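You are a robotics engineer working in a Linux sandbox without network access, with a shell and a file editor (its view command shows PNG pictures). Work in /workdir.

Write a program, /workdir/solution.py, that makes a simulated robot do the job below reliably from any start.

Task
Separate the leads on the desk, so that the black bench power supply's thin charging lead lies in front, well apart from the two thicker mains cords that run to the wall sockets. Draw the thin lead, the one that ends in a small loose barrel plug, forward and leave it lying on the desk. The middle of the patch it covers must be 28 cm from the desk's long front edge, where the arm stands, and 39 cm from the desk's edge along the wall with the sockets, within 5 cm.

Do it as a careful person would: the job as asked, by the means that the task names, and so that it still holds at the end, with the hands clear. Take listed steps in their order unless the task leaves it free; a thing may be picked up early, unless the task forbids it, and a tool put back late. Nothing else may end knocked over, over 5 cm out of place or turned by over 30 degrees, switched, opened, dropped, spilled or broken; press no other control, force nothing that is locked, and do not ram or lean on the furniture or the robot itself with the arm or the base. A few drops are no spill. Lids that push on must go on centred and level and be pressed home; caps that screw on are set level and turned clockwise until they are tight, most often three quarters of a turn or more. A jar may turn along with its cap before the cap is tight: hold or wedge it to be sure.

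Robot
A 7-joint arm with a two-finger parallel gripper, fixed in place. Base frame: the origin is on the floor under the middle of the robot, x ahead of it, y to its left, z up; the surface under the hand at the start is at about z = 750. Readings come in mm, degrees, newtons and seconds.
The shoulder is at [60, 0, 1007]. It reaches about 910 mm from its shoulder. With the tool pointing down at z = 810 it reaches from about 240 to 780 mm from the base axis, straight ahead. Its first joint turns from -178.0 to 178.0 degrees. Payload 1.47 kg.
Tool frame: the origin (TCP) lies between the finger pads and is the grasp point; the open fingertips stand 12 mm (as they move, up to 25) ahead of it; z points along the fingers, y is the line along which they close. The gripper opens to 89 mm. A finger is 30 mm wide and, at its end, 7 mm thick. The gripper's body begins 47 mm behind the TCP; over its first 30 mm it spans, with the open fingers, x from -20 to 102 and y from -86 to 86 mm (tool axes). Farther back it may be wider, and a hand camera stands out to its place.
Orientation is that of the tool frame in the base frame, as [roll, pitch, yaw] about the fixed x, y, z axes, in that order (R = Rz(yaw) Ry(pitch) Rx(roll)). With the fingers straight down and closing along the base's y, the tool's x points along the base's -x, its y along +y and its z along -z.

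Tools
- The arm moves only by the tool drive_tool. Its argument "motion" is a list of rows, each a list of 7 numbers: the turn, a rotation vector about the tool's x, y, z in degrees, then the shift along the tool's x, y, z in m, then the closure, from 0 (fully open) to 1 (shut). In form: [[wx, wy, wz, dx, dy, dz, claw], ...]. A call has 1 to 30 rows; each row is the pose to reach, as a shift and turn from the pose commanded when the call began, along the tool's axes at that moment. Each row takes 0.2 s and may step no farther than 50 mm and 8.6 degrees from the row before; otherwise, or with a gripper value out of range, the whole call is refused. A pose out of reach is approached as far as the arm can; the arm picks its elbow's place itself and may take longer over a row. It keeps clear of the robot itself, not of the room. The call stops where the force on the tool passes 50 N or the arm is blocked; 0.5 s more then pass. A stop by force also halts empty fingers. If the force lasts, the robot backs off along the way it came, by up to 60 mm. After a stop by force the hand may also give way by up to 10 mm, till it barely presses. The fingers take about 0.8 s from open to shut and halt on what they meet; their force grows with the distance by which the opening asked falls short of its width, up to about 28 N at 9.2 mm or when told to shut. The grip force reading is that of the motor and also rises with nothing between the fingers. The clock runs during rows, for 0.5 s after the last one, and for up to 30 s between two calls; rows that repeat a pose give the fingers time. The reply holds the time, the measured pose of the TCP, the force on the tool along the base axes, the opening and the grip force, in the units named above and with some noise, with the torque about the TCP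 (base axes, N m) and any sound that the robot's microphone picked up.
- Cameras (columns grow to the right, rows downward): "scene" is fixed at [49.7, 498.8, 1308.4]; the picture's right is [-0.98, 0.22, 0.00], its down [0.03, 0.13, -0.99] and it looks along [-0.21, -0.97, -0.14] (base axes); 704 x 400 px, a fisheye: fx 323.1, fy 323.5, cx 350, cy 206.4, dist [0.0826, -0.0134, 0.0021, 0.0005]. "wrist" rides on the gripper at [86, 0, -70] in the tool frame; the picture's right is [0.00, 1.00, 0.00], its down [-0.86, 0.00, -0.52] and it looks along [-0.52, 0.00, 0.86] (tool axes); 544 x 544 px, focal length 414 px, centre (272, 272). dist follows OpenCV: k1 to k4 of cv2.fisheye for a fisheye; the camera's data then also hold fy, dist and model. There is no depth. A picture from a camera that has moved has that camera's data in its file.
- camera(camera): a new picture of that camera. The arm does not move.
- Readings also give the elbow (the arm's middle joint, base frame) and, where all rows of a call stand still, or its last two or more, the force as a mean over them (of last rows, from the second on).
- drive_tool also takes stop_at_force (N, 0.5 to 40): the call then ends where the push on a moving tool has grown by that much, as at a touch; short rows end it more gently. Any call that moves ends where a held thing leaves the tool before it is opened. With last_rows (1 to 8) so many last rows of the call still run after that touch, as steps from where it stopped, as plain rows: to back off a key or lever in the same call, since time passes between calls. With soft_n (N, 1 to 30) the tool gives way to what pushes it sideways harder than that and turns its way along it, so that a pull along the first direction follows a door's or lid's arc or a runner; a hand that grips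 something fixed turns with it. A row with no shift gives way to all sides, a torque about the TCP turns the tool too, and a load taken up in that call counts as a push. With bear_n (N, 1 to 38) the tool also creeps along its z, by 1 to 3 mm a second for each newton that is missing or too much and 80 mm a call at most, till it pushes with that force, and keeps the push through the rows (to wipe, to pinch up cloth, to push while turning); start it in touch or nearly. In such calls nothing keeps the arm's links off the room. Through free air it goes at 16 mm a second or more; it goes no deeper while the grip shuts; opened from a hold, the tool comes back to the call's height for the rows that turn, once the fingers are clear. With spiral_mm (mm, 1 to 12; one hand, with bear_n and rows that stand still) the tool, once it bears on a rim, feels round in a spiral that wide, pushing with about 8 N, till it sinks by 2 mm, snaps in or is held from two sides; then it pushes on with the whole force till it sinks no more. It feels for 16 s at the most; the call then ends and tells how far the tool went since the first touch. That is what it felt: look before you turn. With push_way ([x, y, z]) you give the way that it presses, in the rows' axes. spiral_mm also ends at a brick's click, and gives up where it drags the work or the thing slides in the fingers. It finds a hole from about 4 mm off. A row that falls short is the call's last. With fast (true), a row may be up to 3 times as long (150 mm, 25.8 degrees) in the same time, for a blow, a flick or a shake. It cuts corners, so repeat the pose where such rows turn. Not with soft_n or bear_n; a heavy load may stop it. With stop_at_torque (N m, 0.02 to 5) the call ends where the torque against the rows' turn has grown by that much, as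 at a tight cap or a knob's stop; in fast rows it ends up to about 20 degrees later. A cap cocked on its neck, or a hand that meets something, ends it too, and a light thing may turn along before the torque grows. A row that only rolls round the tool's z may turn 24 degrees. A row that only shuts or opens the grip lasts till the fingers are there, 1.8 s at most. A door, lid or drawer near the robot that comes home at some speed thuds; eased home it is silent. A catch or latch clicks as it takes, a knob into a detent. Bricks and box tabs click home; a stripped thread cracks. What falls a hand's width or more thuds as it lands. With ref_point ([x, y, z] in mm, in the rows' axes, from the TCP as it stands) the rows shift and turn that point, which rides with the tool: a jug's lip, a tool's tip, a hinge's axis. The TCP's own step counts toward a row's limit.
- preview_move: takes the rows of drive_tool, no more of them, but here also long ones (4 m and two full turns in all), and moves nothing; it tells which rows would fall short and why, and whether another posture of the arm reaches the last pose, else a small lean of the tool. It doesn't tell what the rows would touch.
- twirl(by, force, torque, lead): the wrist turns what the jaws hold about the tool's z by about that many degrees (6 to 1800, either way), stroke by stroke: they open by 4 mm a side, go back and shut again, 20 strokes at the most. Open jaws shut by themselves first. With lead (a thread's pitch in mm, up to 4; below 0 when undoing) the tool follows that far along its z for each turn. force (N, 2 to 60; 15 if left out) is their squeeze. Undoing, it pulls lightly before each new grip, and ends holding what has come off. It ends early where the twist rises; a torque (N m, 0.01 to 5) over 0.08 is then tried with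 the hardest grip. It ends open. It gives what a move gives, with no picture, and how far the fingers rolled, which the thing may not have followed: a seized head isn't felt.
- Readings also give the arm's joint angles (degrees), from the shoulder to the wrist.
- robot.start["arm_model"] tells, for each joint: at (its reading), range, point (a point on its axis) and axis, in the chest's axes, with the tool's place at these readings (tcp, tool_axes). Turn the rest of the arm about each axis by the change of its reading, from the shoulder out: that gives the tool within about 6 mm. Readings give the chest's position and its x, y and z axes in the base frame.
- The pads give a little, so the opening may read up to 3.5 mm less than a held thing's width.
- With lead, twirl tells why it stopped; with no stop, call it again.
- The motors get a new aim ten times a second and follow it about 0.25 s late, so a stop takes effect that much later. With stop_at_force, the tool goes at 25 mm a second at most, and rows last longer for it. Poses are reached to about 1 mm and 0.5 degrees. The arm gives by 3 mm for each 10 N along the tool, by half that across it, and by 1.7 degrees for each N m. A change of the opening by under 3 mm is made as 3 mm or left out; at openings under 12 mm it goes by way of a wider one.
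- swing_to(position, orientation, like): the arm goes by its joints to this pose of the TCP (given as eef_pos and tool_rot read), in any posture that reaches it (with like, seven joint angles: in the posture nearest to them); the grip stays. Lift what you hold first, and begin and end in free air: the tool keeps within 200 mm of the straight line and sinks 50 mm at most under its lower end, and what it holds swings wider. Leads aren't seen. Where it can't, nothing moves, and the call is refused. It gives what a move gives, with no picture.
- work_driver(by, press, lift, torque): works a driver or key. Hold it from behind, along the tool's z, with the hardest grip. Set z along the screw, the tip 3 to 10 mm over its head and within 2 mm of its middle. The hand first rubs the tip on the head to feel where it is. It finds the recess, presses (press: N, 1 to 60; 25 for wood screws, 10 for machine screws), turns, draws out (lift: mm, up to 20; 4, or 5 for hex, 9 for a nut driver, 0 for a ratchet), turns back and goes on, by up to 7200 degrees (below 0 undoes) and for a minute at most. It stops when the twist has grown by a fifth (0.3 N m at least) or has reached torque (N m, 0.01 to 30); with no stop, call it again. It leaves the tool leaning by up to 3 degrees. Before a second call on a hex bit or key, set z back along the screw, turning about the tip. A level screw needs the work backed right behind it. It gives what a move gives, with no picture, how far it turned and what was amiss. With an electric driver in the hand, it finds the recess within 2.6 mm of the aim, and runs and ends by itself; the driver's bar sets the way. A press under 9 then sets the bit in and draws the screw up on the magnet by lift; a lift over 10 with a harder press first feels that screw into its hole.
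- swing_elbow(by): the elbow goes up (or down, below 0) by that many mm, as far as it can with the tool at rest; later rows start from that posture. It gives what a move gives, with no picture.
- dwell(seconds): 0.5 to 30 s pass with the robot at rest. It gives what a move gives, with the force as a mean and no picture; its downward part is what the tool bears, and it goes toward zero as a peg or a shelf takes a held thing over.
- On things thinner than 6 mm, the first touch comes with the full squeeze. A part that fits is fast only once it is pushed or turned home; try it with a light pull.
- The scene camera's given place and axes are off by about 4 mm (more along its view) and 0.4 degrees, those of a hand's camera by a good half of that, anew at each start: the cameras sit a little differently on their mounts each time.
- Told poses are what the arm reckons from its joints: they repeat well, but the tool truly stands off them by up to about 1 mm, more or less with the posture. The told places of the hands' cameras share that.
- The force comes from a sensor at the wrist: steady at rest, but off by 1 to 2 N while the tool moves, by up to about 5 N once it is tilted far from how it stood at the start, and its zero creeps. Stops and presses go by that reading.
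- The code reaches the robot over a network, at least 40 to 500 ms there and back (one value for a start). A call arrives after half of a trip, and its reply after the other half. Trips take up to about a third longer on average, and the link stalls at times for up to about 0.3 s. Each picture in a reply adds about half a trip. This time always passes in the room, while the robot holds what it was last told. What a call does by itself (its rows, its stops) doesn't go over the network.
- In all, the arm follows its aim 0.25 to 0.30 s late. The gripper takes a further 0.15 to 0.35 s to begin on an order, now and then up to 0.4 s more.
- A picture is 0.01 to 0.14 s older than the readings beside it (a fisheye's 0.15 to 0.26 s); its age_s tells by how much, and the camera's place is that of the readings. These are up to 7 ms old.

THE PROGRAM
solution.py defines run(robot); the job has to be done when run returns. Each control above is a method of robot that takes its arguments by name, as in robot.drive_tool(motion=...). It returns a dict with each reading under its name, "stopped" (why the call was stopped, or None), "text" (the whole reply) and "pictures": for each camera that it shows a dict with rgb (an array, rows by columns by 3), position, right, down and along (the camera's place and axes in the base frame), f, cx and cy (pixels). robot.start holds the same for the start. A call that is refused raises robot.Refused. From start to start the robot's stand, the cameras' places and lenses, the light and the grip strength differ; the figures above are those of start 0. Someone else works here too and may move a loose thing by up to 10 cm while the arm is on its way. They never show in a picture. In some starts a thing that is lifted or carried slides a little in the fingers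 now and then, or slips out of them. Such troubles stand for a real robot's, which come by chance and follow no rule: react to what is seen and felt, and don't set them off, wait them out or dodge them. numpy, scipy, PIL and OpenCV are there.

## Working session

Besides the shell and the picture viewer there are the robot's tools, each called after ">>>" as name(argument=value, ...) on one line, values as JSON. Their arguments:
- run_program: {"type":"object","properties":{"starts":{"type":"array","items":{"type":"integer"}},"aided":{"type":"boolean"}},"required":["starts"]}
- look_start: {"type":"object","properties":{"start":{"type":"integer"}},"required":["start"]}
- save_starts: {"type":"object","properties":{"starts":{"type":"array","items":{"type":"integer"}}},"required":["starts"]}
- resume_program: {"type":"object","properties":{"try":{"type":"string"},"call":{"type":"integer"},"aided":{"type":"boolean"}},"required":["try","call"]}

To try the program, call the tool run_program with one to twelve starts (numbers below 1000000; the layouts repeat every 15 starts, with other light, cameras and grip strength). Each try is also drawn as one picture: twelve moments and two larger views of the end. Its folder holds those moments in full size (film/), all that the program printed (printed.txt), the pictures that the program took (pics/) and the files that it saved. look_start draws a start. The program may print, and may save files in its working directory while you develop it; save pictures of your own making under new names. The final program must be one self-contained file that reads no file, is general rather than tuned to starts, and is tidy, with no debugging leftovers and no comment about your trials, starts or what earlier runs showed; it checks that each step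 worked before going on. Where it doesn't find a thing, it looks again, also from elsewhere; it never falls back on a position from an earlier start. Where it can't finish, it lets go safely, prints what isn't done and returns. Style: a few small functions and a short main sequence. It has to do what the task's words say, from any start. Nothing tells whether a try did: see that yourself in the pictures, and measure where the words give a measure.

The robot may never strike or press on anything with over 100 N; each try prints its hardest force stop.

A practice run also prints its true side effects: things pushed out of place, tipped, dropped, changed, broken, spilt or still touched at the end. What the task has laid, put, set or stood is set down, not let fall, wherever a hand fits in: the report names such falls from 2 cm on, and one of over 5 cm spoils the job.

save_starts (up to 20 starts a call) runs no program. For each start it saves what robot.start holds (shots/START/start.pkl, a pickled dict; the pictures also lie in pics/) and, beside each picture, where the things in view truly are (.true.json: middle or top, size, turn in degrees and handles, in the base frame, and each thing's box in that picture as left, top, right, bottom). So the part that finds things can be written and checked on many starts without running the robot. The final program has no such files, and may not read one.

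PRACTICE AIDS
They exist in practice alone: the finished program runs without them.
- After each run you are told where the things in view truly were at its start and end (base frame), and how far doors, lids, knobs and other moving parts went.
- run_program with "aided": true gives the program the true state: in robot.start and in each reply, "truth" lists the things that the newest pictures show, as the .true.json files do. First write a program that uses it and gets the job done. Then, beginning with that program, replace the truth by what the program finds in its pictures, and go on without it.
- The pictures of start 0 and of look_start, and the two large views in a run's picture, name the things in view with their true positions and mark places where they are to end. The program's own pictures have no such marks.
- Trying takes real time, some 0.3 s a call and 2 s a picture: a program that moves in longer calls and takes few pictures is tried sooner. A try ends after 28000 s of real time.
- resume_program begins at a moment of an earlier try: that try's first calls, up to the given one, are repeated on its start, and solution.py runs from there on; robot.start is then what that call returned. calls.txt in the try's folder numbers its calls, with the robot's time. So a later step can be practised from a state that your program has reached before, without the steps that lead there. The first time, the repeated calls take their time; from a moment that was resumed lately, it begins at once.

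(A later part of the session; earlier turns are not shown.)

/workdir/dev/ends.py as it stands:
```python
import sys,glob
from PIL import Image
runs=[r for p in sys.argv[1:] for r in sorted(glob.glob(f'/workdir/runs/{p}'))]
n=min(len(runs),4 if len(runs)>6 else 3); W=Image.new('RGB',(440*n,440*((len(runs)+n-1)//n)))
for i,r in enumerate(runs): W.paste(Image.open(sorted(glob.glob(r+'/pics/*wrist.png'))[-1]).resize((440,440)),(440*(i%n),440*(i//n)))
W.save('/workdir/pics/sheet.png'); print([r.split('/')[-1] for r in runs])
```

>>> run_program(starts=[1050,2101,3152,4203,5254,6305,7356,8407,9458,10509,11560,12612])

```text
start 1050: the program ran to its end; ended at 80 s after 37 calls; force stops 0; side effects: none; picture: runs/012_start1050/film.png
truly, at the start (base frame, mm): charging lead middle [665.0, -31.0, 753.0]; repair desk top [570.0, 250.0, 750.0], turned -90.0 degrees; spare netbook keyboard middle [335.0, -230.0, 752.0], turned -86.0 degrees; carton flap middle [581.0, -293.0, 848.0], turned to -0.0 degrees (shut 0.0, open 120.0); toothbrush middle [392.0, 17.0, 756.0], turned 21.0 degrees; power unit carton middle [585.0, -285.0, 799.0], turned -28.0 degrees; dusting brush middle [368.0, 69.0, 756.0], turned 23.0 degrees
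truly, at the end (base frame, mm): charging lead middle [540.0, -51.0, 753.0]; repair desk top [570.0, 250.0, 750.0], turned -90.0 degrees; dusting brush middle [368.0, 69.0, 756.0], turned 23.0 degrees; charging plug middle [520.0, 19.0, 756.0], turned -60.0 degrees; toothbrush middle [392.0, 17.0, 756.0], turned 21.0 degrees; bit case lid middle [529.0, 206.0, 781.0], turned to -0.0 degrees (shut 0.0, open 125.0); flat bit middle [504.0, 202.0, 766.0], turned -62.0 degrees; hex bit middle [532.0, 194.0, 766.0], turned -62.0 degrees; flat bit middle [499.0, 212.0, 766.0], turned -62.0 degrees; voltage dial middle [723.0, 78.0, 842.0], turned to 0.0 degrees (shut 0.0, open 240.0); hex bit middle [522.0, 212.0, 766.0], turned -62.0 degrees; star bit middle [550.0, 204.0, 766.0], turned -62.0 degrees; hex bit middle [517.0, 221.0, 766.0], turned -62.0 degrees; bit case middle [537.0, 205.0, 760.0], turned -62.0 degrees; star bit middle [545.0, 213.0, 766.0], turned -62.0 degrees; star bit middle [540.0, 222.0, 766.0], turned -62.0 degrees
truly, parts that move: carton flap turns from 0 (shut) to 120 (open) degrees: -0 at the start, -0 to -0 on the way, -0 at the end; bit case lid turns from 0 (shut) to 125 (open) degrees: -0 at the start, -0 to -0 on the way, -0 at the end; voltage dial turns from 0 (shut) to 240 (open) degrees: 0 at the start, 0 to 0 on the way, 0 at the end; power supply switch turns from -12 (shut) to 12 (open) degrees: -12 at the start, -12 to -12 on the way, -12 at the end; top drawer unit drawer slides from 0 (shut) to 385 (open) mm: 0 at the start, 0 to 0 on the way, 0 at the end
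Done: the lead's middle lies 289 mm from the front edge and 386 mm from the edge at the wall; the lead is 148 mm from the mains cords.

start 2101: the program ran to its end; ended at 73 s after 37 calls; force stops 0; side effects: none; picture: runs/012_start2101/film.png
truly, at the start (base frame, mm): charging lead middle [562.0, 519.0, 753.0]; dusting brush middle [282.0, 379.0, 756.0], turned 68.0 degrees; toothbrush middle [336.0, 360.0, 756.0], turned 66.0 degrees; rubber pad middle [190.0, 524.0, 753.0], turned 40.0 degrees; screw tin middle [162.0, 536.0, 764.0], turned -45.0 degrees; cross bit middle [288.0, 548.0, 766.0], turned -16.0 degrees; cross bit middle [278.0, 551.0, 766.0], turned -16.0 degrees; cross bit middle [267.0, 554.0, 766.0], turned -16.0 degrees; cross bit middle [257.0, 557.0, 766.0], turned -16.0 degrees; case screw middle [166.0, 540.0, 753.0], turned -133.0 degrees; case screw middle [188.0, 549.0, 753.0], turned -16.0 degrees; flat bit middle [293.0, 567.0, 766.0], turned -16.0 degrees; flat bit middle [283.0, 570.0, 766.0], turned -16.0 degrees; flat bit middle [304.0, 564.0, 766.0], turned -16.0 degrees; flat bit middle [273.0, 573.0, 766.0], turned -16.0 degrees; flat bit middle [263.0, 576.0, 766.0], turned -16.0 degrees
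truly, at the end (base frame, mm): charging lead middle [479.0, 407.0, 753.0]; repair desk top [297.0, 651.0, 750.0], turned -45.0 degrees; charging plug middle [407.0, 441.0, 756.0], turned -17.0 degrees; dusting brush middle [282.0, 379.0, 756.0], turned 68.0 degrees; toothbrush middle [336.0, 360.0, 756.0], turned 66.0 degrees; bit case lid middle [299.0, 591.0, 781.0], turned to -0.0 degrees (shut 0.0, open 125.0); voltage dial middle [526.0, 638.0, 842.0], turned to 0.0 degrees (shut 0.0, open 240.0); hex bit middle [299.0, 587.0, 766.0], turned -16.0 degrees; hex bit middle [289.0, 590.0, 766.0], turned -16.0 degrees; star bit middle [315.0, 604.0, 766.0], turned -16.0 degrees; hex bit middle [279.0, 593.0, 766.0], turned -16.0 degrees; bit case middle [305.0, 595.0, 760.0], turned -16.0 degrees; star bit middle [305.0, 607.0, 766.0], turned -16.0 degrees; hex bit middle [269.0, 596.0, 766.0], turned -16.0 degrees; star bit middle [295.0, 610.0, 766.0], turned -16.0 degrees; power supply switch middle [472.0, 689.0, 837.0], turned to -12.0 degrees (shut -12.0, open 12.0)
truly, parts that move: carton flap turns from 0 (shut) to 120 (open) degrees: -0 at the start, -0 to -0 on the way, -0 at the end; voltage dial turns from 0 (shut) to 240 (open) degrees: 0 at the start, 0 to 0 on the way, 0 at the end; bit case lid turns from 0 (shut) to 125 (open) degrees: -0 at the start, -0 to -0 on the way, -0 at the end; power supply switch turns from -12 (shut) to 12 (open) degrees: -12 at the start, -12 to -12 on the way, -12 at the end
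Done: the lead's middle lies 275 mm from the front edge and 388 mm from the edge at the wall; the lead is 150 mm from the mains cords.

start 3152: the program ran to its end; ended at 67 s after 37 calls; force stops 0; side effects: none; picture: runs/012_start3152/film.png
truly, at the start (base frame, mm): charging lead middle [527.0, 484.0, 753.0]; dusting brush middle [246.0, 344.0, 756.0], turned 68.0 degrees; toothbrush middle [300.0, 325.0, 756.0], turned 66.0 degrees; case screw middle [146.0, 487.0, 753.0], turned -75.0 degrees; rubber pad middle [154.0, 489.0, 753.0], turned 40.0 degrees; screw tin middle [126.0, 501.0, 764.0], turned -45.0 degrees; cross bit middle [252.0, 512.0, 766.0], turned -16.0 degrees; cross bit middle [242.0, 515.0, 766.0], turned -16.0 degrees; cross bit middle [232.0, 518.0, 766.0], turned -16.0 degrees; cross bit middle [222.0, 521.0, 766.0], turned -16.0 degrees; case screw middle [130.0, 504.0, 753.0], turned -133.0 degrees; case screw middle [153.0, 514.0, 753.0], turned -16.0 degrees; flat bit middle [258.0, 532.0, 766.0], turned -16.0 degrees; flat bit middle [248.0, 535.0, 766.0], turned -16.0 degrees; flat bit middle [268.0, 529.0, 766.0], turned -16.0 degrees; flat bit middle [238.0, 538.0, 766.0], turned -16.0 degrees
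truly, at the end (base frame, mm): charging lead middle [453.0, 377.0, 753.0]; repair desk top [261.0, 615.0, 750.0], turned -45.0 degrees; dusting brush middle [246.0, 344.0, 756.0], turned 68.0 degrees; charging plug middle [387.0, 399.0, 756.0], turned -17.0 degrees; toothbrush middle [300.0, 325.0, 756.0], turned 66.0 degrees; bit case lid middle [264.0, 555.0, 781.0], turned to -0.0 degrees (shut 0.0, open 125.0); cross bit middle [222.0, 521.0, 766.0], turned -16.0 degrees; voltage dial middle [491.0, 602.0, 842.0], turned to 0.0 degrees (shut 0.0, open 240.0); flat bit middle [238.0, 538.0, 766.0], turned -16.0 degrees; flat bit middle [228.0, 541.0, 766.0], turned -16.0 degrees; hex bit middle [254.0, 555.0, 766.0], turned -16.0 degrees; star bit middle [280.0, 568.0, 766.0], turned -16.0 degrees; hex bit middle [244.0, 557.0, 766.0], turned -16.0 degrees; bit case middle [270.0, 560.0, 760.0], turned -16.0 degrees; star bit middle [270.0, 571.0, 766.0], turned -16.0 degrees; hex bit middle [234.0, 560.0, 766.0], turned -16.0 degrees
truly, parts that move: carton flap turns from 0 (shut) to 120 (open) degrees: -0 at the start, -0 to -0 on the way, -0 at the end; bit case lid turns from 0 (shut) to 125 (open) degrees: -0 at the start, -0 to -0 on the way, -0 at the end; voltage dial turns from 0 (shut) to 240 (open) degrees: 0 at the start, 0 to 0 on the way, 0 at the end; power supply switch turns from -12 (shut) to 12 (open) degrees: -12 at the start, -12 to -12 on the way, -12 at the end
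Done: the lead's middle lies 287 mm from the front edge and 386 mm from the edge at the wall; the lead is 145 mm from the mains cords.

start 4203: the program ran to its end; ended at 68 s after 37 calls; force stops 0; side effects: none; picture: runs/012_start4203/film.png
truly, at the start (base frame, mm): charging lead middle [665.0, -31.0, 753.0]; repair desk top [570.0, 250.0, 750.0], turned -90.0 degrees; toothbrush middle [392.0, 17.0, 756.0], turned 21.0 degrees; dusting brush middle [368.0, 69.0, 756.0], turned 23.0 degrees; charging plug middle [586.0, 90.0, 756.0], turned 8.0 degrees; carton flap middle [581.0, -293.0, 848.0], turned to -0.0 degrees (shut 0.0, open 120.0); voltage dial middle [723.0, 78.0, 842.0], turned to 0.0 degrees (shut 0.0, open 240.0); flat bit middle [514.0, 184.0, 766.0], turned -62.0 degrees; bit case lid middle [529.0, 206.0, 781.0], turned to -0.0 degrees (shut 0.0, open 125.0); cross bit middle [486.0, 193.0, 766.0], turned -62.0 degrees; flat bit middle [509.0, 193.0, 766.0], turned -62.0 degrees; hex bit middle [532.0, 194.0, 766.0], turned -62.0 degrees; spare netbook keyboard middle [335.0, -230.0, 752.0], turned -86.0 degrees; hex bit middle [527.0, 203.0, 766.0], turned -62.0 degrees; power unit carton middle [585.0, -285.0, 799.0], turned -28.0 degrees; star bit middle [550.0, 204.0, 766.0], turned -62.0 degrees
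truly, at the end (base frame, mm): charging lead middle [538.0, -53.0, 753.0]; repair desk top [570.0, 250.0, 750.0], turned -90.0 degrees; charging plug middle [512.0, 12.0, 756.0], turned -62.0 degrees; dusting brush middle [368.0, 69.0, 756.0], turned 23.0 degrees; toothbrush middle [392.0, 17.0, 756.0], turned 21.0 degrees; bit case lid middle [529.0, 206.0, 781.0], turned to -0.0 degrees (shut 0.0, open 125.0); cross bit middle [486.0, 193.0, 766.0], turned -62.0 degrees; voltage dial middle [723.0, 78.0, 842.0], turned to 0.0 degrees (shut 0.0, open 240.0); hex bit middle [527.0, 203.0, 766.0], turned -62.0 degrees; flat bit middle [494.0, 221.0, 766.0], turned -62.0 degrees; star bit middle [550.0, 204.0, 766.0], turned -62.0 degrees; hex bit middle [517.0, 221.0, 766.0], turned -62.0 degrees; bit case middle [537.0, 205.0, 760.0], turned -62.0 degrees; hex bit middle [512.0, 231.0, 766.0], turned -62.0 degrees; power supply switch middle [721.0, 153.0, 837.0], turned to -12.0 degrees (shut -12.0, open 12.0); star bit middle [540.0, 222.0, 766.0], turned -62.0 degrees
truly, parts that move: carton flap turns from 0 (shut) to 120 (open) degrees: -0 at the start, -0 to -0 on the way, -0 at the end; voltage dial turns from 0 (shut) to 240 (open) degrees: 0 at the start, 0 to 0 on the way, 0 at the end; bit case lid turns from 0 (shut) to 125 (open) degrees: -0 at the start, -0 to -0 on the way, -0 at the end; power supply switch turns from -12 (shut) to 12 (open) degrees: -12 at the start, -12 to -12 on the way, -12 at the end
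Done: the lead's middle lies 290 mm from the front edge and 388 mm from the edge at the wall; the lead is 152 mm from the mains cords.

start 5254: the program ran to its end; ended at 91 s after 37 calls; force stops 0; side effects: none; picture: runs/012_start5254/film.png
truly, at the start (base frame, mm): charging lead middle [562.0, 519.0, 753.0]; spare netbook keyboard middle [470.0, 145.0, 752.0], turned -41.0 degrees; carton flap middle [688.0, 275.0, 848.0], turned to -0.0 degrees (shut 0.0, open 120.0); power unit carton middle [686.0, 283.0, 799.0], turned 17.0 degrees; toothbrush middle [336.0, 360.0, 756.0], turned 66.0 degrees; dusting brush middle [282.0, 379.0, 756.0], turned 68.0 degrees
truly, at the end (base frame, mm): charging lead middle [478.0, 407.0, 753.0]; repair desk top [297.0, 651.0, 750.0], turned -45.0 degrees; charging plug middle [408.0, 447.0, 756.0], turned -15.0 degrees; dusting brush middle [282.0, 379.0, 756.0], turned 68.0 degrees; toothbrush middle [336.0, 360.0, 756.0], turned 66.0 degrees; bit case lid middle [299.0, 591.0, 781.0], turned to -0.0 degrees (shut 0.0, open 125.0); cross bit middle [278.0, 551.0, 766.0], turned -16.0 degrees; cross bit middle [267.0, 554.0, 766.0], turned -16.0 degrees; voltage dial middle [526.0, 638.0, 842.0], turned to 0.0 degrees (shut 0.0, open 240.0); flat bit middle [283.0, 570.0, 766.0], turned -16.0 degrees; cross bit middle [257.0, 557.0, 766.0], turned -16.0 degrees; hex bit middle [299.0, 587.0, 766.0], turned -16.0 degrees; flat bit middle [263.0, 576.0, 766.0], turned -16.0 degrees; star bit middle [315.0, 604.0, 766.0], turned -16.0 degrees; hex bit middle [279.0, 593.0, 766.0], turned -16.0 degrees; bit case middle [305.0, 595.0, 760.0], turned -16.0 degrees
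truly, parts that move: carton flap turns from 0 (shut) to 120 (open) degrees: -0 at the start, -0 to -0 on the way, -0 at the end; voltage dial turns from 0 (shut) to 240 (open) degrees: 0 at the start, 0 to 0 on the way, 0 at the end; bit case lid turns from 0 (shut) to 125 (open) degrees: -0 at the start, -0 to -0 on the way, -0 at the end; power supply switch turns from -12 (shut) to 12 (open) degrees: -12 at the start, -12 to -12 on the way, -12 at the end
Done: the lead's middle lies 277 mm from the front edge and 390 mm from the edge at the wall; the lead is 155 mm from the mains cords.

start 6305: the program ran to its end; ended at 81 s after 37 calls; force stops 0; side effects: none; picture: runs/012_start6305/film.png
truly, at the start (base frame, mm): charging lead middle [527.0, 484.0, 753.0]; repair desk top [261.0, 615.0, 750.0], turned -45.0 degrees; screw tin middle [126.0, 501.0, 764.0], turned -45.0 degrees; rubber pad middle [154.0, 489.0, 753.0], turned 40.0 degrees; precision screwdriver middle [9.0, 573.0, 761.0], turned -21.0 degrees; cross bit middle [222.0, 521.0, 766.0], turned -16.0 degrees; cross bit middle [232.0, 518.0, 766.0], turned -16.0 degrees; cross bit middle [242.0, 515.0, 766.0], turned -16.0 degrees; flat bit middle [228.0, 541.0, 766.0], turned -16.0 degrees; flat bit middle [238.0, 538.0, 766.0], turned -16.0 degrees; cross bit middle [252.0, 512.0, 766.0], turned -16.0 degrees; bit case lid middle [264.0, 555.0, 781.0], turned to -0.0 degrees (shut 0.0, open 125.0); flat bit middle [248.0, 535.0, 766.0], turned -16.0 degrees; cross bit middle [262.0, 509.0, 766.0], turned -16.0 degrees; hex bit middle [234.0, 560.0, 766.0], turned -16.0 degrees; dusting brush middle [246.0, 344.0, 756.0], turned 68.0 degrees
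truly, at the end (base frame, mm): charging lead middle [456.0, 372.0, 753.0]; repair desk top [261.0, 615.0, 750.0], turned -45.0 degrees; dusting brush middle [246.0, 344.0, 756.0], turned 68.0 degrees; charging plug middle [391.0, 380.0, 756.0], turned -16.0 degrees; toothbrush middle [300.0, 325.0, 756.0], turned 66.0 degrees; bit case lid middle [264.0, 555.0, 781.0], turned to -0.0 degrees (shut 0.0, open 125.0); voltage dial middle [491.0, 602.0, 842.0], turned to 0.0 degrees (shut 0.0, open 240.0); hex bit middle [254.0, 555.0, 766.0], turned -16.0 degrees; star bit middle [280.0, 568.0, 766.0], turned -16.0 degrees; hex bit middle [244.0, 557.0, 766.0], turned -16.0 degrees; bit case middle [270.0, 560.0, 760.0], turned -16.0 degrees; star bit middle [270.0, 571.0, 766.0], turned -16.0 degrees; star bit middle [260.0, 574.0, 766.0], turned -16.0 degrees; power supply switch middle [436.0, 654.0, 837.0], turned to -12.0 degrees (shut -12.0, open 12.0); star bit middle [250.0, 577.0, 766.0], turned -16.0 degrees; star bit middle [240.0, 580.0, 766.0], turned -16.0 degrees
truly, parts that move: bit case lid turns from 0 (shut) to 125 (open) degrees: -0 at the start, -0 to -0 on the way, -0 at the end; carton flap turns from 0 (shut) to 120 (open) degrees: -0 at the start, -0 to -0 on the way, -0 at the end; voltage dial turns from 0 (shut) to 240 (open) degrees: 0 at the start, 0 to 0 on the way, 0 at the end; power supply switch turns from -12 (shut) to 12 (open) degrees: -12 at the start, -12 to -12 on the way, -12 at the end
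Done: the lead's middle lies 284 mm from the front edge and 377 mm from the edge at the wall; the lead is 153 mm from the mains cords.

start 7356: the program ran to its end; ended at 76 s after 37 calls; force stops 0; side effects: none; picture: runs/012_start7356/film.png
truly, at the start (base frame, mm): charging lead middle [665.0, -31.0, 753.0]; repair desk top [570.0, 250.0, 750.0], turned -90.0 degrees; bit case lid middle [529.0, 206.0, 781.0], turned to -0.0 degrees (shut 0.0, open 125.0); flat bit middle [499.0, 212.0, 766.0], turned -62.0 degrees; flat bit middle [494.0, 221.0, 766.0], turned -62.0 degrees; cross bit middle [481.0, 202.0, 766.0], turned -62.0 degrees; cross bit middle [476.0, 211.0, 766.0], turned -62.0 degrees; flat bit middle [504.0, 202.0, 766.0], turned -62.0 degrees; cross bit middle [486.0, 193.0, 766.0], turned -62.0 degrees; flat bit middle [509.0, 193.0, 766.0], turned -62.0 degrees; hex bit middle [517.0, 221.0, 766.0], turned -62.0 degrees; cross bit middle [491.0, 183.0, 766.0], turned -62.0 degrees; hex bit middle [512.0, 231.0, 766.0], turned -62.0 degrees; hex bit middle [522.0, 212.0, 766.0], turned -62.0 degrees; flat bit middle [514.0, 184.0, 766.0], turned -62.0 degrees; hex bit middle [527.0, 203.0, 766.0], turned -62.0 degrees
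truly, at the end (base frame, mm): charging lead middle [527.0, -54.0, 753.0]; repair desk top [570.0, 250.0, 750.0], turned -90.0 degrees; charging plug middle [472.0, 17.0, 756.0], turned 123.0 degrees; dusting brush middle [368.0, 69.0, 756.0], turned 23.0 degrees; toothbrush middle [392.0, 17.0, 756.0], turned 21.0 degrees; bit case lid middle [529.0, 206.0, 781.0], turned to -0.0 degrees (shut 0.0, open 125.0); voltage dial middle [723.0, 78.0, 842.0], turned to 0.0 degrees (shut 0.0, open 240.0); flat bit middle [494.0, 221.0, 766.0], turned -62.0 degrees; hex bit middle [517.0, 221.0, 766.0], turned -62.0 degrees; bit case middle [537.0, 205.0, 760.0], turned -62.0 degrees; star bit middle [545.0, 213.0, 766.0], turned -62.0 degrees; hex bit middle [512.0, 231.0, 766.0], turned -62.0 degrees; star bit middle [540.0, 222.0, 766.0], turned -62.0 degrees; power supply switch middle [721.0, 153.0, 837.0], turned to -12.0 degrees (shut -12.0, open 12.0); star bit middle [535.0, 231.0, 766.0], turned -62.0 degrees; star bit middle [530.0, 240.0, 766.0], turned -62.0 degrees
truly, parts that move: bit case lid turns from 0 (shut) to 125 (open) degrees: -0 at the start, -0 to -0 on the way, -0 at the end; carton flap turns from 0 (shut) to 120 (open) degrees: -0 at the start, -0 to -0 on the way, -0 at the end; voltage dial turns from 0 (shut) to 240 (open) degrees: 0 at the start, 0 to 0 on the way, 0 at the end; power supply switch turns from -12 (shut) to 12 (open) degrees: -12 at the start, -12 to -12 on the way, -12 at the end; top drawer unit drawer slides from 0 (shut) to 385 (open) mm: 0 at the start, 0 to 0 on the way, 0 at the end
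Done: the lead's middle lies 274 mm from the front edge and 383 mm from the edge at the wall; the lead is 151 mm from the mains cords.

start 8407: the program ran to its end; ended at 74 s after 37 calls; force stops 0; side effects: none; picture: runs/012_start8407/film.png
truly, at the start (base frame, mm): charging lead middle [563.0, 519.0, 753.0]; repair desk top [297.0, 651.0, 750.0], turned -45.0 degrees; spare netbook keyboard middle [470.0, 145.0, 752.0], turned -41.0 degrees; toothbrush middle [336.0, 360.0, 756.0], turned 66.0 degrees; dusting brush middle [282.0, 379.0, 756.0], turned 68.0 degrees; carton flap middle [688.0, 275.0, 848.0], turned to -0.0 degrees (shut 0.0, open 120.0); power unit carton middle [686.0, 283.0, 799.0], turned 17.0 degrees
truly, at the end (base frame, mm): charging lead middle [477.0, 408.0, 753.0]; repair desk top [297.0, 651.0, 750.0], turned -45.0 degrees; charging plug middle [406.0, 442.0, 756.0], turned -20.0 degrees; dusting brush middle [282.0, 379.0, 756.0], turned 68.0 degrees; toothbrush middle [336.0, 360.0, 756.0], turned 66.0 degrees; bit case lid middle [299.0, 591.0, 781.0], turned to -0.0 degrees (shut 0.0, open 125.0); flat bit middle [294.0, 567.0, 766.0], turned -16.0 degrees; flat bit middle [284.0, 570.0, 766.0], turned -16.0 degrees; hex bit middle [310.0, 584.0, 766.0], turned -16.0 degrees; flat bit middle [274.0, 573.0, 766.0], turned -16.0 degrees; voltage dial middle [526.0, 638.0, 842.0], turned to 0.0 degrees (shut 0.0, open 240.0); flat bit middle [263.0, 576.0, 766.0], turned -16.0 degrees; hex bit middle [289.0, 590.0, 766.0], turned -16.0 degrees; star bit middle [315.0, 603.0, 766.0], turned -16.0 degrees; hex bit middle [279.0, 593.0, 766.0], turned -16.0 degrees; bit case middle [306.0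, 595.0, 760.0], turned -17.0 degrees
truly, parts that move: carton flap turns from 0 (shut) to 120 (open) degrees: -0 at the start, -0 to -0 on the way, -0 at the end; bit case lid turns from 0 (shut) to 125 (open) degrees: -0 at the start, -0 to -0 on the way, -0 at the end; voltage dial turns from 0 (shut) to 240 (open) degrees: 0 at the start, 0 to 0 on the way, 0 at the end; power supply switch turns from -12 (shut) to 12 (open) degrees: -12 at the start, -12 to -12 on the way, -12 at the end
Done: the lead's middle lies 276 mm from the front edge and 392 mm from the edge at the wall; the lead is 153 mm from the mains cords.

start 9458: the program ran to its end; ended at 73 s after 37 calls; force stops 0; side effects: none; picture: runs/012_start9458/film.png
truly, at the start (base frame, mm): charging lead middle [527.0, 484.0, 753.0]; repair desk top [261.0, 615.0, 750.0], turned -45.0 degrees; spare netbook keyboard middle [435.0, 110.0, 752.0], turned -41.0 degrees; carton flap middle [653.0, 240.0, 848.0], turned to -0.0 degrees (shut 0.0, open 120.0); toothbrush middle [300.0, 325.0, 756.0], turned 66.0 degrees; power unit carton middle [650.0, 248.0, 799.0], turned 17.0 degrees; dusting brush middle [246.0, 344.0, 756.0], turned 68.0 degrees; charging plug middle [386.0, 514.0, 756.0], turned 53.0 degrees
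truly, at the end (base frame, mm): charging lead middle [445.0, 377.0, 753.0]; repair desk top [261.0, 615.0, 750.0], turned -45.0 degrees; dusting brush middle [246.0, 344.0, 756.0], turned 68.0 degrees; charging plug middle [371.0, 426.0, 756.0], turned -11.0 degrees; toothbrush middle [300.0, 325.0, 756.0], turned 66.0 degrees; bit case lid middle [264.0, 555.0, 781.0], turned to -0.0 degrees (shut 0.0, open 125.0); flat bit middle [258.0, 532.0, 766.0], turned -16.0 degrees; hex bit middle [274.0, 549.0, 766.0], turned -16.0 degrees; flat bit middle [238.0, 538.0, 766.0], turned -16.0 degrees; hex bit middle [264.0, 552.0, 766.0], turned -16.0 degrees; voltage dial middle [491.0, 602.0, 842.0], turned to 0.0 degrees (shut 0.0, open 240.0); flat bit middle [228.0, 541.0, 766.0], turned -16.0 degrees; hex bit middle [254.0, 555.0, 766.0], turned -16.0 degrees; star bit middle [280.0, 568.0, 766.0], turned -16.0 degrees; hex bit middle [244.0, 557.0, 766.0], turned -16.0 degrees; bit case middle [270.0, 560.0, 760.0], turned -16.0 degrees
truly, parts that move: carton flap turns from 0 (shut) to 120 (open) degrees: -0 at the start, -0 to -0 on the way, -0 at the end; bit case lid turns from 0 (shut) to 125 (open) degrees: -0 at the start, -0 to -0 on the way, -0 at the end; voltage dial turns from 0 (shut) to 240 (open) degrees: 0 at the start, 0 to 0 on the way, 0 at the end; power supply switch turns from -12 (shut) to 12 (open) degrees: -12 at the start, -12 to -12 on the way, -12 at the end
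Done: the lead's middle lies 281 mm from the front edge and 394 mm from the edge at the wall; the lead is 155 mm from the mains cords.

start 10509: the program ran to its end; ended at 76 s after 37 calls; force stops 0; side effects: none; picture: runs/012_start10509/film.png
truly, at the start (base frame, mm): charging lead middle [665.0, -31.0, 753.0]; repair desk top [570.0, 250.0, 750.0], turned -90.0 degrees; screw tin middle [393.0, 264.0, 764.0], turned -90.0 degrees; case screw middle [421.0, 255.0, 753.0], turned -61.0 degrees; case screw middle [399.0, 264.0, 753.0], turned -179.0 degrees; case screw middle [398.0, 241.0, 753.0], turned -120.0 degrees; rubber pad middle [405.0, 236.0, 753.0], turned -5.0 degrees; cross bit middle [476.0, 211.0, 766.0], turned -62.0 degrees; flat bit middle [494.0, 221.0, 766.0], turned -62.0 degrees; case screw middle [371.0, 243.0, 753.0], turned -79.0 degrees; bit case lid middle [529.0, 206.0, 781.0], turned to -0.0 degrees (shut 0.0, open 125.0); cross bit middle [481.0, 202.0, 766.0], turned -62.0 degrees; flat bit middle [499.0, 212.0, 766.0], turned -62.0 degrees; hex bit middle [512.0, 231.0, 766.0], turned -62.0 degrees; cross bit middle [486.0, 193.0, 766.0], turned -62.0 degrees; hex bit middle [517.0, 221.0, 766.0], turned -62.0 degrees
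truly, at the end (base frame, mm): charging lead middle [537.0, -46.0, 753.0]; repair desk top [570.0, 250.0, 750.0], turned -90.0 degrees; charging plug middle [526.0, 44.0, 756.0], turned -55.0 degrees; dusting brush middle [368.0, 69.0, 756.0], turned 23.0 degrees; toothbrush middle [392.0, 17.0, 756.0], turned 21.0 degrees; bit case lid middle [529.0, 206.0, 781.0], turned to -0.0 degrees (shut 0.0, open 125.0); cross bit middle [486.0, 193.0, 766.0], turned -62.0 degrees; cross bit middle [481.0, 202.0, 766.0], turned -62.0 degrees; flat bit middle [504.0, 202.0, 766.0], turned -62.0 degrees; voltage dial middle [723.0, 78.0, 842.0], turned to 0.0 degrees (shut 0.0, open 240.0); flat bit middle [499.0, 212.0, 766.0], turned -62.0 degrees; hex bit middle [527.0, 203.0, 766.0], turned -62.0 degrees; flat bit middle [494.0, 221.0, 766.0], turned -62.0 degrees; star bit middle [550.0, 204.0, 766.0], turned -62.0 degrees; hex bit middle [517.0, 221.0, 766.0], turned -62.0 degrees; bit case middle [537.0, 205.0, 760.0], turned -62.0 degrees
truly, parts that move: bit case lid turns from 0 (shut) to 125 (open) degrees: -0 at the start, -0 to -0 on the way, -0 at the end; carton flap turns from 0 (shut) to 120 (open) degrees: -0 at the start, -0 to -0 on the way, -0 at the end; voltage dial turns from 0 (shut) to 240 (open) degrees: 0 at the start, 0 to 0 on the way, 0 at the end; power supply switch turns from -12 (shut) to 12 (open) degrees: -12 at the start, -12 to -12 on the way, -12 at the end; top drawer unit drawer slides from 0 (shut) to 385 (open) mm: 0 at the start, 0 to 0 on the way, 0 at the end
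Done: the lead's middle lies 288 mm from the front edge and 394 mm from the edge at the wall; the lead is 152 mm from the mains cords.

start 11560: the program ran to its end; ended at 71 s after 37 calls; force stops 0; side effects: none; picture: runs/012_start11560/film.png
truly, at the start (base frame, mm): charging lead middle [562.0, 519.0, 753.0]; dusting brush middle [282.0, 379.0, 756.0], turned 68.0 degrees; toothbrush middle [336.0, 360.0, 756.0], turned 66.0 degrees; case screw middle [181.0, 522.0, 753.0], turned -75.0 degrees; rubber pad middle [190.0, 524.0, 753.0], turned 40.0 degrees; screw tin middle [162.0, 536.0, 764.0], turned -45.0 degrees; case screw middle [166.0, 540.0, 753.0], turned -133.0 degrees; case screw middle [188.0, 549.0, 753.0], turned -16.0 degrees; cross bit middle [257.0, 557.0, 766.0], turned -16.0 degrees; cross bit middle [267.0, 554.0, 766.0], turned -16.0 degrees; cross bit middle [278.0, 551.0, 766.0], turned -16.0 degrees; cross bit middle [288.0, 548.0, 766.0], turned -16.0 degrees; cross bit middle [298.0, 545.0, 766.0], turned -16.0 degrees; flat bit middle [263.0, 576.0, 766.0], turned -16.0 degrees; flat bit middle [273.0, 573.0, 766.0], turned -16.0 degrees; flat bit middle [283.0, 570.0, 766.0], turned -16.0 degrees
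truly, at the end (base frame, mm): charging lead middle [479.0, 407.0, 753.0]; repair desk top [297.0, 651.0, 750.0], turned -45.0 degrees; charging plug middle [410.0, 439.0, 756.0], turned -20.0 degrees; dusting brush middle [282.0, 379.0, 756.0], turned 68.0 degrees; toothbrush middle [336.0, 360.0, 756.0], turned 66.0 degrees; bit case lid middle [299.0, 591.0, 781.0], turned to -0.0 degrees (shut 0.0, open 125.0); flat bit middle [283.0, 570.0, 766.0], turned -16.0 degrees; cross bit middle [257.0, 557.0, 766.0], turned -16.0 degrees; voltage dial middle [526.0, 638.0, 842.0], turned to 0.0 degrees (shut 0.0, open 240.0); flat bit middle [273.0, 573.0, 766.0], turned -16.0 degrees; hex bit middle [299.0, 587.0, 766.0], turned -16.0 degrees; flat bit middle [263.0, 576.0, 766.0], turned -16.0 degrees; star bit middle [315.0, 604.0, 766.0], turned -16.0 degrees; hex bit middle [279.0, 593.0, 766.0], turned -16.0 degrees; bit case middle [305.0, 595.0, 760.0], turned -16.0 degrees; star bit middle [305.0, 607.0, 766.0], turned -16.0 degrees
truly, parts that move: carton flap turns from 0 (shut) to 120 (open) degrees: -0 at the start, -0 to -0 on the way, -0 at the end; bit case lid turns from 0 (shut) to 125 (open) degrees: -0 at the start, -0 to -0 on the way, -0 at the end; voltage dial turns from 0 (shut) to 240 (open) degrees: 0 at the start, 0 to 0 on the way, 0 at the end; power supply switch turns from -12 (shut) to 12 (open) degrees: -12 at the start, -12 to -12 on the way, -12 at the end
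Done: the lead's middle lies 277 mm from the front edge and 388 mm from the edge at the wall; the lead is 152 mm from the mains cords.

start 12612: the program ran to its end; ended at 76 s after 37 calls; force stops 0; side effects: none; picture: runs/012_start12612/film.png
truly, at the start (base frame, mm): charging lead middle [562.0, 519.0, 753.0]; repair desk top [297.0, 651.0, 750.0], turned -45.0 degrees; spare netbook keyboard middle [470.0, 145.0, 752.0], turned -41.0 degrees; carton flap middle [688.0, 275.0, 848.0], turned to -0.0 degrees (shut 0.0, open 120.0); toothbrush middle [336.0, 360.0, 756.0], turned 66.0 degrees
truly, at the end (base frame, mm): charging lead middle [480.0, 408.0, 753.0]; repair desk top [297.0, 651.0, 750.0], turned -45.0 degrees; charging plug middle [409.0, 441.0, 756.0], turned -18.0 degrees; dusting brush middle [282.0, 379.0, 756.0], turned 68.0 degrees; toothbrush middle [336.0, 360.0, 756.0], turned 66.0 degrees; bit case lid middle [299.0, 591.0, 781.0], turned to -0.0 degrees (shut 0.0, open 125.0); flat bit middle [293.0, 567.0, 766.0], turned -16.0 degrees; hex bit middle [309.0, 584.0, 766.0], turned -16.0 degrees; voltage dial middle [526.0, 638.0, 842.0], turned to 0.0 degrees (shut 0.0, open 240.0); star bit middle [315.0, 604.0, 766.0], turned -16.0 degrees; bit case middle [305.0, 595.0, 760.0], turned -16.0 degrees; star bit middle [305.0, 607.0, 766.0], turned -16.0 degrees; hex bit middle [269.0, 596.0, 766.0], turned -16.0 degrees; star bit middle [295.0, 610.0, 766.0], turned -16.0 degrees; power supply switch middle [472.0, 689.0, 837.0], turned to -12.0 degrees (shut -12.0, open 12.0); star bit middle [285.0, 613.0, 766.0], turned -16.0 degrees
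truly, parts that move: carton flap turns from 0 (shut) to 120 (open) degrees: -0 at the start, -0 to -0 on the way, -0 at the end; bit case lid turns from 0 (shut) to 125 (open) degrees: -0 at the start, -0 to -0 on the way, -0 at the end; voltage dial turns from 0 (shut) to 240 (open) degrees: 0 at the start, 0 to 0 on the way, 0 at the end; power supply switch turns from -12 (shut) to 12 (open) degrees: -12 at the start, -12 to -12 on the way, -12 at the end
Done: the lead's middle lies 277 mm from the front edge and 387 mm from the edge at the wall; the lead is 155 mm from the mains cords.
```

```bash
cd /workdir && cmp solution.py dev/sol_v4.py && echo same && wc -l solution.py && python3 dev/ends.py '012*' ; ls runs | tail -15
```

```text
same
563 solution.py
['012_start1050', '012_start10509', '012_start11560', '012_start12612', '012_start2101', '012_start3152', '012_start4203', '012_start5254', '012_start6305', '012_start7356', '012_start8407', '012_start9458']
011_start21
011_start22
011_start31
012_start1050
012_start10509
012_start11560
012_start12612
012_start2101
012_start3152
012_start4203
012_start5254
012_start6305
012_start7356
012_start8407
012_start9458
```

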